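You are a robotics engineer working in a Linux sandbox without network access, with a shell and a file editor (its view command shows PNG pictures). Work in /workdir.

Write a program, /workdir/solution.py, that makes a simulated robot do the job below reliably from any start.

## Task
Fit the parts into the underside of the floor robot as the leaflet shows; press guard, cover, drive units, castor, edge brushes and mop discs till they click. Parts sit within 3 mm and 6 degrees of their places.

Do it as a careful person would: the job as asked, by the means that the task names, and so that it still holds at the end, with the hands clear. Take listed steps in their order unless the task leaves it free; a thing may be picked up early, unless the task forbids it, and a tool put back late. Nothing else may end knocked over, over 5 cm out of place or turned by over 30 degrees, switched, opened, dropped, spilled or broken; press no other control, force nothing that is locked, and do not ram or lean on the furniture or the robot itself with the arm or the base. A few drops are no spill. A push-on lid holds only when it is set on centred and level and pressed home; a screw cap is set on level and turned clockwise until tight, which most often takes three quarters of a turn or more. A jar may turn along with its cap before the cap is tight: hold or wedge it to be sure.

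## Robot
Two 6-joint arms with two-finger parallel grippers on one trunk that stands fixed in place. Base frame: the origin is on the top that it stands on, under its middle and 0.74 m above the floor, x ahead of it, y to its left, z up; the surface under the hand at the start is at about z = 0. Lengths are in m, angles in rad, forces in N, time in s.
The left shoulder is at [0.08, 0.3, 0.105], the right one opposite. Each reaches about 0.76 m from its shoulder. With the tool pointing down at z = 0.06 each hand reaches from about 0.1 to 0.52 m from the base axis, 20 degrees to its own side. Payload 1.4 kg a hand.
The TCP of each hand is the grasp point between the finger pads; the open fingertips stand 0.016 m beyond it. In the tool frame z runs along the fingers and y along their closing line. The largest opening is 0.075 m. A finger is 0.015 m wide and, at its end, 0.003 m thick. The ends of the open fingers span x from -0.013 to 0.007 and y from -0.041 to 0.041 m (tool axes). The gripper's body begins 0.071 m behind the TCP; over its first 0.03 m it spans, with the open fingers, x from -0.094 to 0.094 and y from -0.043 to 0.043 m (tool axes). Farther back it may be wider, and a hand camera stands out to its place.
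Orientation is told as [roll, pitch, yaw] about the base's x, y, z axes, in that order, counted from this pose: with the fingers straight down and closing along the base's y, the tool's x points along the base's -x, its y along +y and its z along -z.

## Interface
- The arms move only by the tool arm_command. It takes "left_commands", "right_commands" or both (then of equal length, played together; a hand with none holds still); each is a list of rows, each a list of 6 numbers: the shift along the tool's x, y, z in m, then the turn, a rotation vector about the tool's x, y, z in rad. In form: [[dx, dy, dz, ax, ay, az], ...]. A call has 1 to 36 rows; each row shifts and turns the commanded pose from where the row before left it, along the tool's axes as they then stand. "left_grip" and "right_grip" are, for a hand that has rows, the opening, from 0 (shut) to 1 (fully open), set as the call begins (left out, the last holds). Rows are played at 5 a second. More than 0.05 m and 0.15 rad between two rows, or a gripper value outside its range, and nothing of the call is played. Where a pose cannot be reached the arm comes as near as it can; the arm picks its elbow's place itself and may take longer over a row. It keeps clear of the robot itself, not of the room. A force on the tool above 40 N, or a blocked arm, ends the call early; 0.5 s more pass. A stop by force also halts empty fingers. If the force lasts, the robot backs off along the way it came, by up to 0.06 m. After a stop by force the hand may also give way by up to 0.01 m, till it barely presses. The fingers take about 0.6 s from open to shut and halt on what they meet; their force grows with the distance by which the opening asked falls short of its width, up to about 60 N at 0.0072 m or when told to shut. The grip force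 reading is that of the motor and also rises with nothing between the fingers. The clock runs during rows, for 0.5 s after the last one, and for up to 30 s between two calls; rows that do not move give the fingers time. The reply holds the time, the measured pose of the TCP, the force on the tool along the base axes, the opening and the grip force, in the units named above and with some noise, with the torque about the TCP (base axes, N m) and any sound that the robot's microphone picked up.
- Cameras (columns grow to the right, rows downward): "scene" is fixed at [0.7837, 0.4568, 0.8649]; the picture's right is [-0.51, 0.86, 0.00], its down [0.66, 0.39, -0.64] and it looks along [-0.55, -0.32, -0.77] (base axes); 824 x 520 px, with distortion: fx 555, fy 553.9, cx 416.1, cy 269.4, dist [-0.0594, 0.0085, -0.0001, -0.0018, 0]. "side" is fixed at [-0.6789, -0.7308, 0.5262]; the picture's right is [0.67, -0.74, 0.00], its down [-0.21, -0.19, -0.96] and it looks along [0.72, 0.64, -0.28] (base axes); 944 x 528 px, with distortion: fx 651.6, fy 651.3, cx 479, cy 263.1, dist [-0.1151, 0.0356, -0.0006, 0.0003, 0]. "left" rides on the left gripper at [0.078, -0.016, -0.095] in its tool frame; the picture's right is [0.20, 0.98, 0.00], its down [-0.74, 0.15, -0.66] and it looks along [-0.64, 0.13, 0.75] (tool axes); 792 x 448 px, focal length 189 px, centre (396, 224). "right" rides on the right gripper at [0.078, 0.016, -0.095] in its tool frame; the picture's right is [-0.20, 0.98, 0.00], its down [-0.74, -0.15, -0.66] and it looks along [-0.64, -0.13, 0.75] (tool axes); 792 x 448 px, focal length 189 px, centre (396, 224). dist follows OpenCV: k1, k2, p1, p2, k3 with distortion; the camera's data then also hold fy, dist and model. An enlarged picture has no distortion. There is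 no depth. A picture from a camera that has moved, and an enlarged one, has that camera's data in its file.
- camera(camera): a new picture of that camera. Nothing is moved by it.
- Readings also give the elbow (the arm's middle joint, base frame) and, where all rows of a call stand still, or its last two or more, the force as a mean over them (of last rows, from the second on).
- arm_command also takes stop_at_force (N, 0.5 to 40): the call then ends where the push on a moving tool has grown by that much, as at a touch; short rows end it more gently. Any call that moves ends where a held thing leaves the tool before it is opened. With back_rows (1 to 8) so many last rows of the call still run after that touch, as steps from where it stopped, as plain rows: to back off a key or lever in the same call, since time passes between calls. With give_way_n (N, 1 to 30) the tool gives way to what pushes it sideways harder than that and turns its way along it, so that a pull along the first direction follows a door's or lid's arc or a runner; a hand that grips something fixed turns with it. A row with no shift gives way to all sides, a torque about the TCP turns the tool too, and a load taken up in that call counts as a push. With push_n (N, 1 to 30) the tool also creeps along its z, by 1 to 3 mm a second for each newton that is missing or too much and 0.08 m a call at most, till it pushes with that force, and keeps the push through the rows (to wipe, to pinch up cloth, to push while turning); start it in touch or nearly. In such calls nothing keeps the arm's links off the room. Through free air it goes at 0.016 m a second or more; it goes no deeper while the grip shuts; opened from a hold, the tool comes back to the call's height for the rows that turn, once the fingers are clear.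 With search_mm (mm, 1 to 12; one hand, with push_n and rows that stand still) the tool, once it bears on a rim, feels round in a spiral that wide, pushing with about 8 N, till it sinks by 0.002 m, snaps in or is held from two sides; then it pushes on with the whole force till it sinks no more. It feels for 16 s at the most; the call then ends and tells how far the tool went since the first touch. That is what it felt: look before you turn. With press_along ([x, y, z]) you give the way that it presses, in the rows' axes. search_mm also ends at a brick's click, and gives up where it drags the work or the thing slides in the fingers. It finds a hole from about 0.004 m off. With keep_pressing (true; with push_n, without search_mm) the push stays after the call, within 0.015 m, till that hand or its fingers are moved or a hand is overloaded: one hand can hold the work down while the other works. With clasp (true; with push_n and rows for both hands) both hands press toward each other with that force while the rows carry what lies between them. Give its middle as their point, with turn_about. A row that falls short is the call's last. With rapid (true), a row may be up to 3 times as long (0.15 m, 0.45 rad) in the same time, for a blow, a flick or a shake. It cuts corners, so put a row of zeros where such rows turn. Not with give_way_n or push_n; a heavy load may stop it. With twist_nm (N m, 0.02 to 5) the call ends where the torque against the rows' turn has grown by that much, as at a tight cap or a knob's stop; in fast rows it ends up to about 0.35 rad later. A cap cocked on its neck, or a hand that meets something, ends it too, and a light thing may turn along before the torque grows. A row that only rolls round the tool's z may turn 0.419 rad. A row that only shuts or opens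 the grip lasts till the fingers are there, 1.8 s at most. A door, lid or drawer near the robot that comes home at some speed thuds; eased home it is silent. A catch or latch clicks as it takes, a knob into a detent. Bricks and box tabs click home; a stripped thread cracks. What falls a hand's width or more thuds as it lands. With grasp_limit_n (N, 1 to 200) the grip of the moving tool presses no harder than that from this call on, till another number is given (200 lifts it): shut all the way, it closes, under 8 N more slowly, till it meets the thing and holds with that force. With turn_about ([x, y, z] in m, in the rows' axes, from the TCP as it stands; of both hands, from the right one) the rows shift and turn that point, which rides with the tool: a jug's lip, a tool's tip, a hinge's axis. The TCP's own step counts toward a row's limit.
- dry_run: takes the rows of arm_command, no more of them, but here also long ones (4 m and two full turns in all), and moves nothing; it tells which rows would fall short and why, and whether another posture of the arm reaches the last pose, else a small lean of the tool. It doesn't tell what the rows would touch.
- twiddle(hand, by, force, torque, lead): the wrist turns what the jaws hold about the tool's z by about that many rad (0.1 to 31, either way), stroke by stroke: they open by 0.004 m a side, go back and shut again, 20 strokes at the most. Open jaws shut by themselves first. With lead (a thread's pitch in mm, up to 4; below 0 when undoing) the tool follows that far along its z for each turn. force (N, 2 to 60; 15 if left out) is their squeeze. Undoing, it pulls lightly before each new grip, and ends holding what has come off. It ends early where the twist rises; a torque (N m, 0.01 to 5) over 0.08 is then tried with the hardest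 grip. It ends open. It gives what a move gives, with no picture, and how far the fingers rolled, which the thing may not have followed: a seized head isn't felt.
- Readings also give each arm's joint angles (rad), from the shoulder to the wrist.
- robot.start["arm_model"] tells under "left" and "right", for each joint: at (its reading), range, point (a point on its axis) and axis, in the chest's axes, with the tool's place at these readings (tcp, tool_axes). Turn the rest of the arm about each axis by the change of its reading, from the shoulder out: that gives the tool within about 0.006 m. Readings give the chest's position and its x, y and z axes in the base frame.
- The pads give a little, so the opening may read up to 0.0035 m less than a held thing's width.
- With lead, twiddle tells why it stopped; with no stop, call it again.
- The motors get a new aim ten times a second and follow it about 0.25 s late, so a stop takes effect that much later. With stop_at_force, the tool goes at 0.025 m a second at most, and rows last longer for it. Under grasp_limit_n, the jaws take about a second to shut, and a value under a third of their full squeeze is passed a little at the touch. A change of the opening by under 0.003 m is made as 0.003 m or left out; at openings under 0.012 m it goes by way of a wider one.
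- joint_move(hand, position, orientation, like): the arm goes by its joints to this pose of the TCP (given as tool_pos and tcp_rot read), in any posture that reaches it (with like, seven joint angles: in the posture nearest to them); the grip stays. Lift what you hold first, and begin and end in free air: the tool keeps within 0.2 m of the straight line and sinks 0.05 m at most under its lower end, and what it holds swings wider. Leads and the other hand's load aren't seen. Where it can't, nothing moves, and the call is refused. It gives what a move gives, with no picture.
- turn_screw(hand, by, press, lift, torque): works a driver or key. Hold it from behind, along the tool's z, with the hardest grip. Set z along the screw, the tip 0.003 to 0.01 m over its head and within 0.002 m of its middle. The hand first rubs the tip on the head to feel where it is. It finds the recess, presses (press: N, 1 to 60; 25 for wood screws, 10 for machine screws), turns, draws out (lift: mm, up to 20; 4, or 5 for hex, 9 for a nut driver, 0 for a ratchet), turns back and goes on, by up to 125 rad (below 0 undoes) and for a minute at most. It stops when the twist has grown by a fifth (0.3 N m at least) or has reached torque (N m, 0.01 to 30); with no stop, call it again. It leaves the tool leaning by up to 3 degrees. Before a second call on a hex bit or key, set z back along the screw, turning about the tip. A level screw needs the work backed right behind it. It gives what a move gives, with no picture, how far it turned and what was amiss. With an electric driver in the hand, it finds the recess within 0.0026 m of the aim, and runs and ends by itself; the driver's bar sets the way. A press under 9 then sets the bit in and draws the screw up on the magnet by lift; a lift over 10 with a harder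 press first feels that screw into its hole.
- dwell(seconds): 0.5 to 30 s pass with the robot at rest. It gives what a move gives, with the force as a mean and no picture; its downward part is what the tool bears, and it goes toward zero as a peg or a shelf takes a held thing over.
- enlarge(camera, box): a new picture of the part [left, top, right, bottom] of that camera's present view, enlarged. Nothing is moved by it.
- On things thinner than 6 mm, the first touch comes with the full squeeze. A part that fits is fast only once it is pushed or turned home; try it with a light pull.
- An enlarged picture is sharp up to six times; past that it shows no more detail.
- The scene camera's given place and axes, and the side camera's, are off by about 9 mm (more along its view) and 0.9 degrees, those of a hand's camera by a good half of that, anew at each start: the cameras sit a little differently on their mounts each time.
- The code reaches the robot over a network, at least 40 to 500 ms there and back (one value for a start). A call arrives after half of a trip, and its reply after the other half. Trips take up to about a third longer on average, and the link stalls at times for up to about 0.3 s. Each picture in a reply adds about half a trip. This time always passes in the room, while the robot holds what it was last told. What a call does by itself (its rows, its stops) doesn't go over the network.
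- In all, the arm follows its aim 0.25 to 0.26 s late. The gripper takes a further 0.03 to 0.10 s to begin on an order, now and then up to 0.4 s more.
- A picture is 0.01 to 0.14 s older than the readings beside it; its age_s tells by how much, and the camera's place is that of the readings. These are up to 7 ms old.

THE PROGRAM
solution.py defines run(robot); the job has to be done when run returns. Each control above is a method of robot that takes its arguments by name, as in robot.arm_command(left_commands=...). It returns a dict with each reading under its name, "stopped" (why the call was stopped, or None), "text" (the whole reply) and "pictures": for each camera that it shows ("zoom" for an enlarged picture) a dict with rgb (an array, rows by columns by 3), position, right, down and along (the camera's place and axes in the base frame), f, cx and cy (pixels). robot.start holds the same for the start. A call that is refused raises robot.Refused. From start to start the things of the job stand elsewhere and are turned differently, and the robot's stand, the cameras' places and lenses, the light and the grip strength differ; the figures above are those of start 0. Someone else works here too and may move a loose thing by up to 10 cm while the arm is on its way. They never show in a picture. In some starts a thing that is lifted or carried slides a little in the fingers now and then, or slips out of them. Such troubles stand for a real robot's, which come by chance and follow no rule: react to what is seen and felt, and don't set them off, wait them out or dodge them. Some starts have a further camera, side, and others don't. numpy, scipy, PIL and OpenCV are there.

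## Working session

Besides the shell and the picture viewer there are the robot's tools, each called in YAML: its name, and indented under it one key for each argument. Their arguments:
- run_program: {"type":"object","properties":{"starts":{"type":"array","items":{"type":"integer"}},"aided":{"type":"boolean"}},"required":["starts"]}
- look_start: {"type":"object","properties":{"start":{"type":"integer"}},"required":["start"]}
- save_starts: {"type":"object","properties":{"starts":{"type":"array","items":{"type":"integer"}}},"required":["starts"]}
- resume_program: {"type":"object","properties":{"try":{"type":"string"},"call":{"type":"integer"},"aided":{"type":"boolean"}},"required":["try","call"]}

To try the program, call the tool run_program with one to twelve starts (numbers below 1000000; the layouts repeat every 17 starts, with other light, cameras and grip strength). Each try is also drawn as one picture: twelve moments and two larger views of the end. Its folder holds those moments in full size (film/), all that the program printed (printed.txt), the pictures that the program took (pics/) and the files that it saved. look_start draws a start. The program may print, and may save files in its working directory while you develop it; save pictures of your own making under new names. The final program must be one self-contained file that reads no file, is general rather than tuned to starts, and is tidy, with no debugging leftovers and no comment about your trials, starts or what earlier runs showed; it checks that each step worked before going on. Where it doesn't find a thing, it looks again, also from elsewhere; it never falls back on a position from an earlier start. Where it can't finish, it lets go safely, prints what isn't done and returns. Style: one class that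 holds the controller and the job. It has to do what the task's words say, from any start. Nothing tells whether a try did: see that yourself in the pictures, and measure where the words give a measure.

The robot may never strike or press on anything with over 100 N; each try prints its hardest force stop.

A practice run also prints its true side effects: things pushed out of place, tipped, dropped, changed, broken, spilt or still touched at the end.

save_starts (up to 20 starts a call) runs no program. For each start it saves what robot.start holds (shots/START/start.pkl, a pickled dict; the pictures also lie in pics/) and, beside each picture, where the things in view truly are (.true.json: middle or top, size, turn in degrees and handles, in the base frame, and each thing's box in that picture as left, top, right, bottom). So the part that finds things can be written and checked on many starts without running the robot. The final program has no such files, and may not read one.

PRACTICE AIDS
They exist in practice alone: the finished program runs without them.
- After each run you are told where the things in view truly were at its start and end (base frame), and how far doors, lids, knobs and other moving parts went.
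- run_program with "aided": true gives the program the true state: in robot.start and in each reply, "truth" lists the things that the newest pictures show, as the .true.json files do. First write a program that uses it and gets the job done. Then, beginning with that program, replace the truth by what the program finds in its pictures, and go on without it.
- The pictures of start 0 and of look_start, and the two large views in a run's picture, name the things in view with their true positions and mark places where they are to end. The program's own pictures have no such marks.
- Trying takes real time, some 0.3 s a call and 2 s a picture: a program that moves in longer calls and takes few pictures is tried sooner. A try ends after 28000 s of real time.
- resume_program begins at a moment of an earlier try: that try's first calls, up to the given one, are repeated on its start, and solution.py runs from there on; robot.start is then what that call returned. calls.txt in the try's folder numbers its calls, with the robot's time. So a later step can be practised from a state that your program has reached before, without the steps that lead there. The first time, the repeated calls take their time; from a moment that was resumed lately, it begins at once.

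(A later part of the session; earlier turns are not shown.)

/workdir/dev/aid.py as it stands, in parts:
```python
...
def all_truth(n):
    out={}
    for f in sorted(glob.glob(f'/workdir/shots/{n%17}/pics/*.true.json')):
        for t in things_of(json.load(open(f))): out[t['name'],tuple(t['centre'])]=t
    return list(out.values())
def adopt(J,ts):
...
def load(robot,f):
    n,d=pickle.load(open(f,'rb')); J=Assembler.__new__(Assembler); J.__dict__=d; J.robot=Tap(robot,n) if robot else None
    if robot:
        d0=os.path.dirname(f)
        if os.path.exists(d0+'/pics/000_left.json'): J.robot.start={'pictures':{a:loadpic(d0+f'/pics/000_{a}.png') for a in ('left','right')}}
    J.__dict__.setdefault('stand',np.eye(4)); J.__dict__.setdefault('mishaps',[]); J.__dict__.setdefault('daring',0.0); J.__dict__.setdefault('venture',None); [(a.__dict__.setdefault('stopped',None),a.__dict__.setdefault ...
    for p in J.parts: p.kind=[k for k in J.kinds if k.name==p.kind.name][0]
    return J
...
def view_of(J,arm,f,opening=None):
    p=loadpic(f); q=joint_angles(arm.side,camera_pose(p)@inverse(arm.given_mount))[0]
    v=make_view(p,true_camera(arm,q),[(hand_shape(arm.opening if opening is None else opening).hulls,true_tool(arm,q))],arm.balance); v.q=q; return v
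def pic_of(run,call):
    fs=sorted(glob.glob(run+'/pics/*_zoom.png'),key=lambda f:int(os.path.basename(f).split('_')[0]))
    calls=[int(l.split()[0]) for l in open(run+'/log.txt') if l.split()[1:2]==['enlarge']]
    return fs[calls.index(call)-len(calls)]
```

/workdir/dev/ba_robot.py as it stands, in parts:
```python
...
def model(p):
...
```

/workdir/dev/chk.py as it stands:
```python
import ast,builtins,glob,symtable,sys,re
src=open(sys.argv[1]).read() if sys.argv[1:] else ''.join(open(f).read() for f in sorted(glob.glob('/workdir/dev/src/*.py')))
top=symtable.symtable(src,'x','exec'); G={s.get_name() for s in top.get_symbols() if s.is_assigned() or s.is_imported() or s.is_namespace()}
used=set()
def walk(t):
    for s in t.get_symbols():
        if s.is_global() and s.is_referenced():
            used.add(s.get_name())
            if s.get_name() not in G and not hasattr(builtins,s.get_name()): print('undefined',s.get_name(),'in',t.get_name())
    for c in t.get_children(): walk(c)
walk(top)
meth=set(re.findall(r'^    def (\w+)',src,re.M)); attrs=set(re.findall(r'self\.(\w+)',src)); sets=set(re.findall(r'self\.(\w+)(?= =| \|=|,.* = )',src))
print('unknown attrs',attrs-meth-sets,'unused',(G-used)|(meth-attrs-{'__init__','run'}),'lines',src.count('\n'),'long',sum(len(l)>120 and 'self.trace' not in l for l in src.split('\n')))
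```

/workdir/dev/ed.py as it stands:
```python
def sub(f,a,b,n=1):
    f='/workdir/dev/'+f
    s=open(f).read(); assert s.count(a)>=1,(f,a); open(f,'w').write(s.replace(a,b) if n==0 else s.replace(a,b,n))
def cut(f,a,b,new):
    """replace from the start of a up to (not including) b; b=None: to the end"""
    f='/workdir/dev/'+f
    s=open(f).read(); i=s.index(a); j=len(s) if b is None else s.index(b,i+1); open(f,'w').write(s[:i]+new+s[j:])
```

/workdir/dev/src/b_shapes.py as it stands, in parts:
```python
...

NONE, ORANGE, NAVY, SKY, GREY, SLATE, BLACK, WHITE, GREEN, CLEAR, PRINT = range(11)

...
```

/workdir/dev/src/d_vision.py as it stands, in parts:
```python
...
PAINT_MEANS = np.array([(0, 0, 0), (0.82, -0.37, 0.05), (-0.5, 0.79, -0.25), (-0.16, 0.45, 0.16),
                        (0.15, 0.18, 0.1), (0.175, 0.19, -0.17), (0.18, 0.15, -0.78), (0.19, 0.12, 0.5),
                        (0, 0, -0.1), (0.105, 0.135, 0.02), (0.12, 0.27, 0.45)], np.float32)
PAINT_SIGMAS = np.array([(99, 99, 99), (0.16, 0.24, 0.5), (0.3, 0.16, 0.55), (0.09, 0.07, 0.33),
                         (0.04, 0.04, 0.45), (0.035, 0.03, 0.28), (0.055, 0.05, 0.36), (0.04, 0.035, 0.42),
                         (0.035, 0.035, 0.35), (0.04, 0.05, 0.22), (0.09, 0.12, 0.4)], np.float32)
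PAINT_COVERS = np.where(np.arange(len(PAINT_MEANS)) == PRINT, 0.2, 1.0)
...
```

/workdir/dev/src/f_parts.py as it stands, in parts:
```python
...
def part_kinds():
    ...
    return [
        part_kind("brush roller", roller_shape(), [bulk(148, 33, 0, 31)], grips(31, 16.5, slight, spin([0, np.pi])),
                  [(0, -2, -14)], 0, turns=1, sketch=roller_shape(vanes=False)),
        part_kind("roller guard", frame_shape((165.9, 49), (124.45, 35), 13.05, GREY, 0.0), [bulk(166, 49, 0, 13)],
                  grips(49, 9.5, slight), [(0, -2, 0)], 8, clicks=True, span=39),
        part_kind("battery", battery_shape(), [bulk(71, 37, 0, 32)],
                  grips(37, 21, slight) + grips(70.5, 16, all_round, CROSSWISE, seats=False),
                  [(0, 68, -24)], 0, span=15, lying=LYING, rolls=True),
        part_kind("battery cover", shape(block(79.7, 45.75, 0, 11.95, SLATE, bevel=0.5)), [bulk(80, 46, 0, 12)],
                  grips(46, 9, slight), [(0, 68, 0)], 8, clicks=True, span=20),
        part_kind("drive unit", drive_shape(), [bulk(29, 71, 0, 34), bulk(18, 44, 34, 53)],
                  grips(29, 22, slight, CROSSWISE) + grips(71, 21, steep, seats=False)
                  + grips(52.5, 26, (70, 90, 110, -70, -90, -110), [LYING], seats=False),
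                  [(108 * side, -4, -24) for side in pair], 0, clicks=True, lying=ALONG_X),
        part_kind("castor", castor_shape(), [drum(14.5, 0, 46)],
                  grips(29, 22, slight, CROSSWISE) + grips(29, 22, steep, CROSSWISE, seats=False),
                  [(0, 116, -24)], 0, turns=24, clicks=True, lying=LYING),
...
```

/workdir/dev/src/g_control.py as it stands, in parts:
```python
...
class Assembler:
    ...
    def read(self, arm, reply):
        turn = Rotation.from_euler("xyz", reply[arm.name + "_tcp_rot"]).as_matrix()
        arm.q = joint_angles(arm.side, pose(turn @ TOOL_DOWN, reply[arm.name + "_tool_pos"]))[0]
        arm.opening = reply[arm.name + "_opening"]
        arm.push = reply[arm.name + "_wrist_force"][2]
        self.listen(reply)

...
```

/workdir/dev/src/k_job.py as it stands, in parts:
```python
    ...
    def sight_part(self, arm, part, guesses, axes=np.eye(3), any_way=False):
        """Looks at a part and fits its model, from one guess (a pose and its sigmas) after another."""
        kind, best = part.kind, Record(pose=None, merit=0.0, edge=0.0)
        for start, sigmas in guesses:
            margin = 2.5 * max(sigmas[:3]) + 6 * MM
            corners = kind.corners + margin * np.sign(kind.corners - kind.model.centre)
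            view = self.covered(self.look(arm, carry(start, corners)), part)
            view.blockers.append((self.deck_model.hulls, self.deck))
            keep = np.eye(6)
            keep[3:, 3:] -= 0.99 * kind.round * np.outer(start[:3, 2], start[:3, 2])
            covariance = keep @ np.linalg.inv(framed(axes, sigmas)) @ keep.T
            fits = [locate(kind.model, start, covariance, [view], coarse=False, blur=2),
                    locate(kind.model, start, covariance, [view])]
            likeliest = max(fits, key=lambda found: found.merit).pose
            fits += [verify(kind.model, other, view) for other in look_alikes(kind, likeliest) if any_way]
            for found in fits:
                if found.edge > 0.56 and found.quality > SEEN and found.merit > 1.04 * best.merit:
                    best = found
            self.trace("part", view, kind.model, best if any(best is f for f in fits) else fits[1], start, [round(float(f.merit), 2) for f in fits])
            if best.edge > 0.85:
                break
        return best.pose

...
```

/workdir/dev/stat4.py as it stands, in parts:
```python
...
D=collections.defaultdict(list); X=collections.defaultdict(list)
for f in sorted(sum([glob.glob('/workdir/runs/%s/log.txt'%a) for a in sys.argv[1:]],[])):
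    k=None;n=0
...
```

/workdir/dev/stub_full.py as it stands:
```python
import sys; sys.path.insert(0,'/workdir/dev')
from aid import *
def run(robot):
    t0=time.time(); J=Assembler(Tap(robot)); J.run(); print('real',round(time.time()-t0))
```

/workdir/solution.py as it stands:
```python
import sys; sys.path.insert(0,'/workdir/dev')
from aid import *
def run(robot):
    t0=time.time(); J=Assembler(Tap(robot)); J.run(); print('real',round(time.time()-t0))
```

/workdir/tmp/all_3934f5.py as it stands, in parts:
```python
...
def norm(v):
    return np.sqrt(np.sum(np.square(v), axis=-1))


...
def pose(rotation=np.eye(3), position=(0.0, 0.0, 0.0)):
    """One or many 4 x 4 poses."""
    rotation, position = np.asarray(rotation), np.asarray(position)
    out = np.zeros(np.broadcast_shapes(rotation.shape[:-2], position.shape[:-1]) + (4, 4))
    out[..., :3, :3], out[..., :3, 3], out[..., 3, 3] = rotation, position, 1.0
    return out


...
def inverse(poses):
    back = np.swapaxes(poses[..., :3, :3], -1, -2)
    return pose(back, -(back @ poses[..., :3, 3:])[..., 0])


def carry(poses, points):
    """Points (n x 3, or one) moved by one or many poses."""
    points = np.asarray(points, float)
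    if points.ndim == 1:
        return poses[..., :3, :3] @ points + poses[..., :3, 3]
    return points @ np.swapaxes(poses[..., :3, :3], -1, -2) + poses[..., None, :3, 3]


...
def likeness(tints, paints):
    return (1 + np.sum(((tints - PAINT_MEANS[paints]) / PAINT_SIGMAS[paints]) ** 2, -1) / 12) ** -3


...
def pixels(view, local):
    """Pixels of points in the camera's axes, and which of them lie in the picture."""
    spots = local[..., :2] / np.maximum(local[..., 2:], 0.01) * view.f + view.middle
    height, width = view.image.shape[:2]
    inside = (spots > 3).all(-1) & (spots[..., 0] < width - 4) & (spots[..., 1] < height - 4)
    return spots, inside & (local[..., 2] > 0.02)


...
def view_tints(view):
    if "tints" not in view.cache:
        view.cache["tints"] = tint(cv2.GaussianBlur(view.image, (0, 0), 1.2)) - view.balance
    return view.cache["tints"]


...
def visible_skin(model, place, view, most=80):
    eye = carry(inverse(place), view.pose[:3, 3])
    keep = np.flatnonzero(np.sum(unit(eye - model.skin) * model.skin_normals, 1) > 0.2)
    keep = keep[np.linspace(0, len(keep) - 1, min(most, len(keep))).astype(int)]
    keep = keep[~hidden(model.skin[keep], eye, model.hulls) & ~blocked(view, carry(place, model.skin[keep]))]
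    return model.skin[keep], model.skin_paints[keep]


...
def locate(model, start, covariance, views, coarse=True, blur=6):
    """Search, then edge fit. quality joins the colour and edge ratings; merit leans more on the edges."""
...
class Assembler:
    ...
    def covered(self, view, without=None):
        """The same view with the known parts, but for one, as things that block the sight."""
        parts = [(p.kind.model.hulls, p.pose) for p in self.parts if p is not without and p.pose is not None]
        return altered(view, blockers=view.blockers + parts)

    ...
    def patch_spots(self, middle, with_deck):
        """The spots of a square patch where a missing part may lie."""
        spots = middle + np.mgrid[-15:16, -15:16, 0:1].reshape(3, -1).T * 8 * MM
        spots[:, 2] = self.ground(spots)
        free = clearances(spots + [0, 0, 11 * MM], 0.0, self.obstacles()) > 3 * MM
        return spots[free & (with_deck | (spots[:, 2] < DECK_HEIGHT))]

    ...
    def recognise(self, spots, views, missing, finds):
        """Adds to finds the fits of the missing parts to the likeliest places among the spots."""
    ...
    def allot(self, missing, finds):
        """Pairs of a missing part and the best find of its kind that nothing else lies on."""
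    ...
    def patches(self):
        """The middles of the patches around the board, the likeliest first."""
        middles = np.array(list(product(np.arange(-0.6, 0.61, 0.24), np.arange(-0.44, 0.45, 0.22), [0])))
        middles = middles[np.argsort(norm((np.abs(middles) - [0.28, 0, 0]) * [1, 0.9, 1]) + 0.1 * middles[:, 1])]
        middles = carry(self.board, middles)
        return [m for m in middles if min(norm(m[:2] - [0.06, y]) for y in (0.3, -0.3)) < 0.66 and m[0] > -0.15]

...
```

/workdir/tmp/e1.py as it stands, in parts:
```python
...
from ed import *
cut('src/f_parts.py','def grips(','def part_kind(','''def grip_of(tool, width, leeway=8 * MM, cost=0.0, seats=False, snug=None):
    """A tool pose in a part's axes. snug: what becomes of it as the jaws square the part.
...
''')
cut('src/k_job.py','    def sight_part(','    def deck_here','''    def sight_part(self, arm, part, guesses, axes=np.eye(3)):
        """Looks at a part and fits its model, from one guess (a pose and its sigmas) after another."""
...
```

```bash
cd /workdir; grep "found drive" runs/033_start208/log.txt; sed -n '/^>> 406/,/^>> 422/p' runs/033_start208/log.txt | cut -c1-130 | head -18; echo; sed -n '/^>> 329/,/^>> 362/p' runs/033_start209/log.txt | cut -c1-130 | tail -22; echo; sed -n '/^>> 425/,/^>> 440/p' runs/033_start212/log.txt | cut -c1-130
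```

```text
>> 148 found drive unit [ 457. -169.   20.] 87 0.67
>> 148 found drive unit [438. -75.  -3.] 21 0.59
>> 406 drive unit right grip [-10.   0. -11. -69. -69.  69.] cost 0.4 total 10.5 from [ 457. -169.   15.] tilt 87 to [ 270. -214. 
407 arm_command right_commands=23 z 133.8 F [-2.4, -2.1, -1.4] op 0.0745 0.0  
408 arm_command right_commands=5 z 78.1 F [-1.0, -0.1, 0.3] op 0.0745 0.1  
409 enlarge camera=right box=[274 106 504 236]  
    part q 0.59 c 0.51 e 0.82 s 0.67 n 126 [-3.9 -3.1  6.4 -3.   1.6 -0.7] [0.25, 0.21, 0.48, 0.37]
410 enlarge camera=right box=[212  69 562 267]  
    part q 0.59 c 0.49 e 0.85 s 0.72 n 126 [-4.1 -3.2  6.6 -1.7  1.3 -1. ] [0.35, 0.24, 0.5, 0.39]
411 arm_command right_commands=5 z 64.4 F [1.1, 0.1, 0.6] op 0.0745 0.0  
412 arm_command right_commands=3 z 62.2 F [-0.7, -0.1, 1.0] op 0.0745 0.1  
413 enlarge camera=right box=[283 127 493 245]  
    part q 0.61 c 0.47 e 0.89 s 0.67 n 126 [ 0.1  1.1  0.4 -0.1  0.   0.3] [0.54, 0.54]
414 arm_command right_commands=7 z 50.7 F [0.3, 0.4, 7.6] op 0.0748 1.3  
415 arm_command right_commands=3 z 49.4 F [0.9, 0.4, 12.5] op 0.0751 2.2  
416 arm_command right_commands=8 z 74.9 F [-2.2, -1.9, -1.2] op 0.0745 0.1  
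>> 416 TROUBLE the fingers do not get around the drive unit
checkpoint c416 416
417 arm_command right_commands=34 z 268.4 F [0.3, -0.3, 1.5] op 0.0745 0.0  
418 joint_move hand=left z 265.7 F [-1.0, 0.7, -0.4] op 0.0543 0.1  

346 arm_command right_commands=3 z 63.6 F [-0.4, 0.2, -0.4] op 0.075 0.2  
347 arm_command right_commands=3 z 63.7 F [-0.7, 1.0, -0.4] op 0.075 0.1  
348 enlarge camera=right box=[280 123 501 248]  
    part q 0.29 c 0.58 e 0.38 s 0.17 n 124 [ 0.2 -4.3 -1.6  1.8 -0.5 -0.5] [0.12, 0.11]
349 enlarge camera=right box=[252 106 527 261]  
    part q 0.41 c 0.63 e 0.51 s 0.42 n 124 [-1.5 -7.9 -0.7  0.7 -3.2 -7.6] [0.09, 0.21]
350 enlarge camera=right box=[258 110 521 259]  
    part q 0.60 c 0.74 e 0.70 s 0.63 n 124 [ 2.4 -8.9 -7.6 14.3 -3.4 -3.5] [0.14, 0.42]
351 arm_command right_commands=8 z 54.7 F [-2.3, 3.8, -0.6] op 0.075 0.0  
352 arm_command right_commands=3 z 50.9 F [-2.6, 3.2, -1.2] op 0.075 0.0  
353 arm_command right_commands=3 z 50.3 F [0.8, -0.7, 0.2] op 0.075 0.0  
354 arm_command right_commands=3 z 50.5 F [-2.1, 2.2, -0.8] op 0.075 0.1  
355 arm_command right_commands=3 z 53.8 F [0.9, -0.4, -0.3] op 0.075 0.1  
356 arm_command right_commands=3 z 50.0 F [1.5, -3.5, 3.0] op 0.075 0.1  
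357 enlarge camera=right box=[246  96 495 237]  
    part q 0.77 c 0.72 e 0.91 s 0.73 n 124 [-3.4  1.4  2.8 10.1  5.2  2.1] [0.16, 0.7]
358 arm_command right_commands=8 z 24.6 F [-1.7, 1.9, 7.0] op 0.0749 0.0  
359 arm_command right_commands=3 z 26.3 F [1.7, -2.1, 5.0] op 0.0749 0.0  
360 arm_command right_commands=3 z 26.3 F [1.1, -2.7, 4.6] op 0.0748 0.0  
361 arm_command right_commands=3 z 26.5 F [-1.3, 2.1, -0.6] op 0.075 0.1  
362 arm_command right_commands=4 grasp_limit_n=45.0 right_grip=0.0 z 26.8 F [-1.4, 2.6, 0.7] op 0.0 37.3  
>> 362 TROUBLE the drive unit is not held as it should be

>> 425 battery cover right grip [ -2.   0.   1.   0. -10.   0.] cost 0.0 total 1.5 from [157. 143.  21.] tilt 12 to seat
426 arm_command right_commands=4 z 78.4 F [0.9, 4.5, 0.3] op 0.0616 0.1  
427 enlarge camera=right box=[242  93 515 247]  
    part q 0.39 c 0.17 e 0.94 s 0.75 n 107 [ 0.8  0.7 -2.2  0.2 -0.1 -0. ] [0.37, 0.38, 0.38]
428 arm_command right_commands=5 z 51.9 F [0.3, 3.0, 0.7] op 0.0616 0.0  
429 arm_command right_commands=3 z 59.7 F [0.4, 0.7, -0.9] op 0.0616 0.1  
430 arm_command right_commands=3 z 62.7 F [-0.3, -1.0, -1.4] op 0.0616 0.0  
431 enlarge camera=right box=[258 113 498 249]  
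    part q 0.31 c 0.11 e 0.95 s 0.73 n 107 [ 1.9 -0.6 -1.5  0.   0.2 -0.2] [0.3, 0.3]
432 arm_command right_commands=6 z 35.9 F [-1.3, 3.0, 1.7] op 0.0616 0.0  
433 arm_command right_commands=3 z 38.2 F [-0.5, -1.1, -0.9] op 0.0616 0.1  
434 arm_command right_commands=3 z 42.7 F [0.0, -0.1, -0.8] op 0.0616 0.1  
435 arm_command right_commands=3 z 39.1 F [1.3, 1.3, 0.2] op 0.0616 0.1  
436 arm_command right_commands=4 grasp_limit_n=45.0 right_grip=0.0 z 37.2 F [0.6, 1.9, -0.1] op 0.0454 39.9  
437 arm_command right_commands=10 z 76.6 F [0.2, -2.7, -1.8] op 0.0454 39.7  
438 enlarge camera=right box=[252 135 506 278]  
    part q 0.30 c 0.10 e 0.94 s 0.72 n 82 [-1.3  0.1  0.4  0.5 -0.1 -0.1] [0.28, 0.28]
439 enlarge camera=right box=[247 131 511 280]  
    part q 0.26 c 0.08 e 0.93 s 0.70 n 82 [-1.4  0.   0.5  0.5  0.  -0. ] [0.24, 0.24]
440 enlarge camera=right box=[215 110 537 292]  
    part q 0.29 c 0.12 e 0.84 s 0.63 n 83 [ 5.8  5.4 -0.5 -2.9  2.  -2.5] [0.25, 0.25]
>> 440 TROUBLE the battery cover is not held as it should be
```

```bash
cd /workdir/dev && cat > paints.py <<'E'
from aid import *
import re,collections,sys
D=collections.defaultdict(list)
for run in sorted(sum([glob.glob('/workdir/runs/'+a) for a in sys.argv[1:]],[])):
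    L=open(run+'/log.txt').read().split('\n'); ck=None; seen=set()
    calls=[int(l.split()[0]) for l in L if l.split()[1:2]==['enlarge']]
    fs=sorted(glob.glob(run+'/pics/*_zoom.png'),key=lambda f:int(os.path.basename(f).split('_')[0]))
    for i,l in enumerate(L):
        if l.startswith('checkpoint'): ck=l.split()[1]
        m=re.match(r'>> (\d+) (.*) (left|right) grip.*from \[(.*?)\]',l)
        if m and ck=='c'+m.group(1) and (m.group(2),m.group(3)) not in seen:
            seen.add((m.group(2),m.group(3)))
            J=load(None,f'{run}/{ck}.pkl'); arm=J.arms[m.group(3)=='right']; at=np.array(m.group(4).split(),float)/1e3
            ps=[p for p in J.parts if p.kind.name==m.group(2) and p.pose is not None]
            if not ps: continue
            p=min(ps,key=lambda p:norm(p.pose[:3,3]-at)); c=[c for c in calls if c>int(m.group(1))]
            if not c: continue
            v=J.covered(view_of(J,arm,fs[calls.index(c[0])-len(calls)],.07),p); k=p.kind
            f=locate(k.model,p.pose,np.diag([.004,.004,.003,.05,.05,.08])**2,[v])
            if f.edge<.8: continue
            pts,pa=visible_skin(k.model,f.pose,v,400); sp,ins=pixels(v,carry(inverse(v.pose)@f.pose,pts)); x,y=np.rint(sp[ins]).astype(int).T
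            t=view_tints(v)[y,x]; pa=pa[ins]
            for q in np.unique(pa):
                if (pa==q).sum()>4: D[k.name,q].append(np.r_[np.median(t[pa==q],0),t[pa==q].std(0),likeness(t[pa==q],q).mean()])
pickle.dump(dict(D),open('../tmp/paints.pkl','wb'))
names='NONE ORANGE NAVY SKY GREY SLATE BLACK WHITE GREEN CLEAR PRINT'.split()
np.set_printoptions(precision=3)
for (k,q),v in sorted(D.items(),key=lambda kv:kv[0][1]):
    v=np.array(v); print(f'{names[q]:6s} {k:13s} n{len(v)} med',np.median(v[:,:3],0),'sd',v[:,:3].std(0),'in',np.median(v[:,3:6],0),'lk',np.percentile(v[:,6],[0,10,50]).round(2))
E
time python paints.py '028*' '029*' '033*_start2[01]?' 
```

```text
ORANGE filter        n30 med [ 0.898 -0.527 -0.337] sd [0.023 0.072 0.127] in [0.065 0.163 0.293] lk [0.55 0.58 0.62]
ORANGE edge brush    n29 med [ 0.887 -0.427 -0.057] sd [0.063 0.198 0.178] in [0.063 0.127 0.226] lk [0.36 0.5  0.76]
ORANGE brush roller  n10 med [ 0.708 -0.177 -0.173] sd [0.198 0.138 0.147] in [0.269 0.234 0.369] lk [0.11 0.16 0.43]
NAVY   battery       n28 med [-0.658  0.86  -0.334] sd [0.183 0.057 0.107] in [0.412 0.25  0.408] lk [0.48 0.49 0.53]
SKY    mop disc      n30 med [-0.16   0.441 -0.021] sd [0.019 0.012 0.126] in [0.078 0.051 0.167] lk [0.55 0.55 0.69]
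GREY   roller guard  n31 med [0.16  0.186 0.097] sd [0.003 0.004 0.102] in [0.008 0.011 0.186] lk [0.73 0.87 0.91]
GREY   drive unit    n48 med [ 0.154  0.164 -0.124] sd [0.011 0.014 0.215] in [0.025 0.023 0.265] lk [0.47 0.57 0.7 ]
GREY   brush roller  n10 med [0.171 0.188 0.233] sd [0.006 0.008 0.14 ] in [0.08  0.047 0.257] lk [0.63 0.64 0.67]
SLATE  battery cover n30 med [ 0.181  0.178 -0.486] sd [0.005 0.009 0.269] in [0.015 0.017 0.235] lk [0.14 0.32 0.64]
BLACK  drive unit    n48 med [ 0.193  0.136 -1.137] sd [0.017 0.022 0.264] in [0.026 0.035 0.169] lk [0.27 0.41 0.58]
BLACK  castor        n49 med [ 0.185  0.131 -0.688] sd [0.054 0.028 0.289] in [0.022 0.024 0.11 ] lk [0.23 0.35 0.69]
BLACK  brush roller  n10 med [ 0.223  0.127 -0.72 ] sd [0.011 0.01  0.108] in [0.162 0.102 0.368] lk [0.37 0.41 0.46]
WHITE  castor        n48 med [0.193 0.105 0.289] sd [0.011 0.018 0.174] in [0.013 0.018 0.177] lk [0.45 0.58 0.8 ]
WHITE  mop disc      n26 med [0.211 0.088 0.087] sd [0.038 0.017 0.178] in [0.009 0.011 0.107] lk [0.15 0.31 0.58]
WHITE  brush roller  n10 med [0.206 0.112 0.355] sd [0.005 0.006 0.097] in [0.076 0.033 0.257] lk [0.52 0.61 0.69]
CLEAR  dust box      n29 med [0.122 0.155 0.088] sd [0.005 0.004 0.081] in [0.032 0.04  0.188] lk [0.5  0.55 0.65]
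PRINT  battery       n28 med [-0.099  0.55   0.132] sd [0.105 0.071 0.141] in [0.402 0.244 0.398] lk [0.24 0.27 0.33]
real	1m43.946s
user	1m34.905s
sys	0m6.838s
```

```bash
cd /workdir/dev && cat > regress.py <<'E'
from aid import *
import re,sys
def data(run):
    L=open(run+'/log.txt').read().split('\n')
    calls=[int(l.split()[0]) for l in L if l.split()[1:2]==['enlarge']]
    fs=sorted(glob.glob(run+'/pics/*_zoom.png'),key=lambda f:int(os.path.basename(f).split('_')[0]))
    i=[i for i,l in enumerate(L) if l.startswith('checkpoint')][0]; J=load(None,f'{run}/{L[i].split()[1]}.pkl'); out=[]; pics=[]
    for l in L[i:]:
        if l.split()[1:2]==['enlarge']: pics.append(('right' in l,fs[calls.index(int(l.split()[0]))-len(calls)]))
        m=re.match(r'>> \d+ patch \d+ \[(.*?)\] (\d)',l)
        if m:
            if int(m.group(2)): out.append((np.array(m.group(1).split(),float),pics[-int(m.group(2)):]))
            pics=[]
        if ' found ' in l or len(out)>=12: break
    return J,out
for run in sorted(sum([glob.glob('/workdir/runs/'+a) for a in sys.argv[1:]],[])):
    n=int(run.split('start')[1]); J,D=data(run); P=J.parts; B=J.board; Lf=J.leaflet; adopt(J,all_truth(n)); TP=J.parts; J.parts=P; J.board=B; J.leaflet=Lf
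    t0=time.time(); F=[]
    for i,(m,pics) in enumerate(D):
        vs=[view_of(J,J.arms[a],f,.075) for a,f in pics]
        for v in vs: v.blockers.append((J.deck_model.hulls,J.deck))
        m=min(J.patches(),key=lambda p:norm(p-m))
        J.recognise(J.patch_spots(m,False),vs,P,F)
    A=J.allot(P,F); out=[]
    for p in sorted(TP,key=lambda p:J.kinds.index(p.kind)):
        k=p.kind; g=[f for _,f in A if f.kind is k and norm(gap(f.pose,p.pose,k.model.centre)[:3])<.02]
        out.append(f'{g[0].quality*100:.0f}' if g else k.name+':MISS')
    bad=sorted([(round(float(f.quality),2),f.kind.name[:9],any(f is g for _,g in A)) for f in F if not any(f.kind is p.kind and norm(gap(f.pose,p.pose,f.kind.model.centre)[:3])<.03 for p in TP)])[::-1][:2]
    print(n,f't{time.time()-t0:.0f} p{len(D)}',*out,bad,flush=True)
E
(python regress.py '028*' '029*start1[67]?' > ../tmp/r1.txt 2>&1 & python regress.py '033*' '029*start18?' > ../tmp/r2.txt 2>&1; wait); cat ../tmp/r1.txt ../tmp/r2.txt
```

```text
Still running in the background as job /tmp/bash_jobs.1000/cff64349b58b (pid 18296).
```

```bash
cd /workdir; cat tmp/r1.txt tmp/r2.txt
```

```text
142 t71 p10 52 76 68 68 70 68 70 63 68 77 70 71 59 [(0.42, 'drive uni', False), (0.41, 'drive uni', False)]
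148 t94 p10 47 76 68 71 63 64 63 62 78 72 73 70 78 [(0.4, 'battery c', False), (0.39, 'battery c', False)]
152 t70 p9 55 69 74 58 65 66 53 56 76 78 74 67 69 [(0.49, 'castor', False), (0.49, 'castor', False)]
161 t77 p12 53 75 70 battery cover:MISS 69 71 68 65 69 66 60 75 72 [(0.46, 'drive uni', False), (0.42, 'drive uni', False)]
162 t84 p9 49 64 65 51 drive unit:MISS 56 57 61 72 63 63 81 67 [(0.48, 'castor', False), (0.47, 'castor', False)]
163 t83 p10 53 76 74 70 59 57 73 57 69 69 66 74 75 [(0.4, 'battery c', False), (0.39, 'drive uni', False)]
164 t50 p9 52 77 67 80 66 58 68 75 65 74 46 69 68 [(0.34, 'battery c', False), (0.3, 'drive uni', False)]
167 t68 p8 45 78 69 65 61 76 72 65 70 72 68 68 74 [(0.38, 'battery', False), (0.37, 'battery c', False)]
168 t107 p10 47 75 67 67 53 61 55 68 67 64 66 69 70 [(0.47, 'battery c', False), (0.45, 'battery c', False)]
161 t57 p9 45 77 65 61 69 68 69 63 71 61 73 73 66 [(0.47, 'castor', False), (0.46, 'castor', False)]
170 t48 p6 45 76 67 80 69 55 62 64 72 71 68 62 71 [(0.39, 'drive uni', False), (0.38, 'drive uni', False)]
171 t125 p12 46 79 69 77 64 78 castor:MISS 69 65 70 69 69 66 [(0.41, 'drive uni', False), (0.38, 'drive uni', False)]
173 t74 p10 58 75 64 72 66 68 73 74 68 68 66 70 71 [(0.44, 'castor', False), (0.41, 'castor', False)]
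174 t83 p10 53 77 63 86 58 68 70 71 73 75 59 68 77 [(0.46, 'dust box', False), (0.46, 'castor', False)]
175 t78 p10 51 80 76 69 64 65 68 69 69 69 73 70 74 [(0.48, 'battery c', False), (0.45, 'battery', False)]
183 t102 p11 54 78 71 68 68 61 71 70 74 77 68 78 70 [(0.5, 'castor', False), (0.43, 'castor', False)]
205 t71 p10 47 74 59 66 59 76 67 72 70 68 71 67 65 [(0.46, 'castor', False), (0.39, 'castor', False)]
206 t63 p8 48 74 62 81 69 34 72 57 67 70 47 60 77 [(0.42, 'drive uni', False), (0.4, 'drive uni', False)]
208 t108 p10 46 75 60 74 48 67 59 62 70 70 63 69 76 [(0.43, 'castor', False), (0.43, 'castor', False)]
209 t67 p10 48 78 56 62 59 73 70 67 73 67 73 69 76 [(0.46, 'castor', False), (0.46, 'castor', False)]
212 t49 p9 48 76 69 72 68 70 64 68 73 64 62 69 72 [(0.39, 'castor', False), (0.37, 'drive uni', False)]
214 t93 p10 53 74 68 71 62 66 67 59 70 73 69 73 79 [(0.43, 'battery c', False), (0.43, 'battery c', False)]
215 t49 p9 49 73 63 78 59 59 67 69 64 66 41 65 67 [(0.37, 'battery c', False), (0.34, 'battery c', False)]
216 t94 p10 51 79 75 67 65 68 58 58 76 67 71 65 72 [(0.41, 'castor', False), (0.38, 'castor', False)]
217 t105 p11 54 77 72 70 62 59 72 62 74 73 71 76 71 [(0.45, 'drive uni', False), (0.45, 'drive uni', False)]
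218 t69 p8 49 79 58 65 58 74 70 68 70 71 70 67 73 [(0.4, 'battery c', False), (0.39, 'drive uni', False)]
219 t78 p10 53 76 67 68 62 68 60 63 69 66 70 67 71 [(0.39, 'battery c', False), (0.38, 'castor', False)]
220 t83 p12 54 69 66 61 64 67 54 67 75 75 74 66 73 [(0.54, 'castor', False), (0.48, 'castor', False)]
```

```bash
cd /workdir/dev && cat > e.py <<'E'
from ed import *
sub('src/b_shapes.py','GREEN, CLEAR, PRINT = range(11)','GREEN, CLEAR, PRINT, COAL = range(12)')
sub('src/d_vision.py','(0.12, 0.27, 0.45)], np.float32)','(0.12, 0.27, 0.45), (0.18, 0.18, -0.45)], np.float32)')
sub('src/d_vision.py','(0.09, 0.12, 0.4)], np.float32)','(0.09, 0.12, 0.4), (0.03, 0.03, 0.38)], np.float32)')
sub('src/d_vision.py','(0.18, 0.15, -0.78), (0.19, 0.12, 0.5)','(0.185, 0.14, -0.8), (0.195, 0.11, 0.4)')
sub('src/d_vision.py','(0.055, 0.05, 0.36)','(0.055, 0.05, 0.39)')
sub('src/f_parts.py','11.95, SLATE','11.95, COAL')
sub('src/k_job.py','''                if found.edge > 0.56 and found.quality > SEEN and found.merit > 1.04 * best.merit:''',
'''                if found.edge > (0.56 if found.quality > SEEN else 0.88) and found.merit > 1.04 * best.merit:''')
E
python e.py && python chk.py; cp ../tmp/r1.txt ../tmp/r1a.txt; cp ../tmp/r2.txt ../tmp/r2a.txt; (python regress.py '028*start16?' '029*start17[0135]' > ../tmp/r1.txt 2>&1 & python regress.py '033*start2[02]?' '033*start21[25]' > ../tmp/r2.txt 2>&1; wait); cat ../tmp/r1.txt ../tmp/r2.txt
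```

```text
unknown attrs set() unused {'Assembler', 'misfit', 'section'} lines 1987 long 12
Still running in the background as job /tmp/bash_jobs.1000/5b540fdec59b (pid 18898).
```

```bash
cd /workdir; cat /tmp/bash_jobs.1000/5b540fdec59b/rc 2>/dev/null; cat tmp/r1.txt tmp/r2.txt; pgrep -af regress
```

```text
0
161 t109 p12 53 75 70 62 69 70 68 65 69 66 60 75 72 [(0.5, 'drive uni', False), (0.46, 'drive uni', False)]
162 t159 p9 52 64 65 57 drive unit:MISS 55 56 61 72 63 63 81 67 [(0.46, 'drive uni', False), (0.44, 'drive uni', False)]
163 t79 p10 53 76 74 63 59 58 74 57 69 69 66 74 75 [(0.41, 'battery c', False), (0.4, 'battery c', False)]
164 t48 p9 53 77 67 77 66 58 67 75 65 74 46 69 69 [(0.37, 'battery c', False), (0.34, 'battery c', False)]
167 t68 p8 44 78 69 71 61 75 70 65 70 72 68 67 74 [(0.41, 'battery c', False), (0.38, 'battery', False)]
168 t95 p10 48 75 67 70 52 61 57 68 67 64 66 68 70 [(0.43, 'drive uni', False), (0.43, 'drive uni', False)]
170 t45 p6 46 76 67 78 68 55 64 64 72 71 68 64 73 [(0.48, 'drive uni', False), (0.37, 'drive uni', False)]
171 t113 p12 46 79 69 77 63 79 castor:MISS 69 65 70 69 69 65 [(0.38, 'drive uni', False), (0.37, 'battery c', False)]
173 t65 p10 58 75 64 82 66 68 70 74 68 68 66 71 71 [(0.39, 'castor', False), (0.39, 'castor', False)]
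175 t85 p10 52 80 76 69 64 64 67 69 69 69 73 70 74 [(0.45, 'battery', False), (0.44, 'battery', False)]
176 t74 p10 50 77 68 70 61 71 69 66 71 74 69 58 57 [(0.44, 'castor', False), (0.41, 'drive uni', False)]
177 t114 p10 56 78 63 66 70 73 70 71 68 73 76 73 69 [(0.39, 'drive uni', False), (0.37, 'drive uni', False)]
179 t117 p9 50 75 71 65 58 54 66 59 68 72 72 75 72 [(0.52, 'battery c', False), (0.44, 'drive uni', False)]
205 t114 p10 48 74 59 65 60 77 66 72 70 68 71 67 65 [(0.43, 'castor', False), (0.4, 'drive uni', False)]
206 t101 p8 47 74 62 74 69 34 70 57 67 70 47 60 77 [(0.45, 'battery c', False), (0.41, 'drive uni', False)]
208 t122 p10 46 75 60 81 49 67 59 62 70 70 63 70 76 [(0.42, 'castor', False), (0.42, 'castor', False)]
209 t67 p10 48 78 56 68 59 73 69 67 73 67 73 69 76 [(0.45, 'castor', False), (0.45, 'castor', False)]
212 t53 p9 49 76 69 74 67 69 63 68 73 64 62 69 72 [(0.39, 'drive uni', False), (0.37, 'drive uni', False)]
215 t50 p9 49 73 63 73 59 60 66 69 64 66 41 64 67 [(0.38, 'battery c', False), (0.35, 'battery c', False)]
220 t86 p12 54 69 66 61 63 67 52 67 75 75 74 66 73 [(0.51, 'castor', False), (0.47, 'castor', False)]
```

```bash
cd /workdir && cmp solution.py dev/stub_full.py && rm -rf runs/033_start220/pics/[3-9]??_zoom.* runs/033_start220/pics/????_zoom.* && python dev/chk.py
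```

```text
unknown attrs set() unused {'Assembler', 'section', 'misfit'} lines 1987 long 12
```

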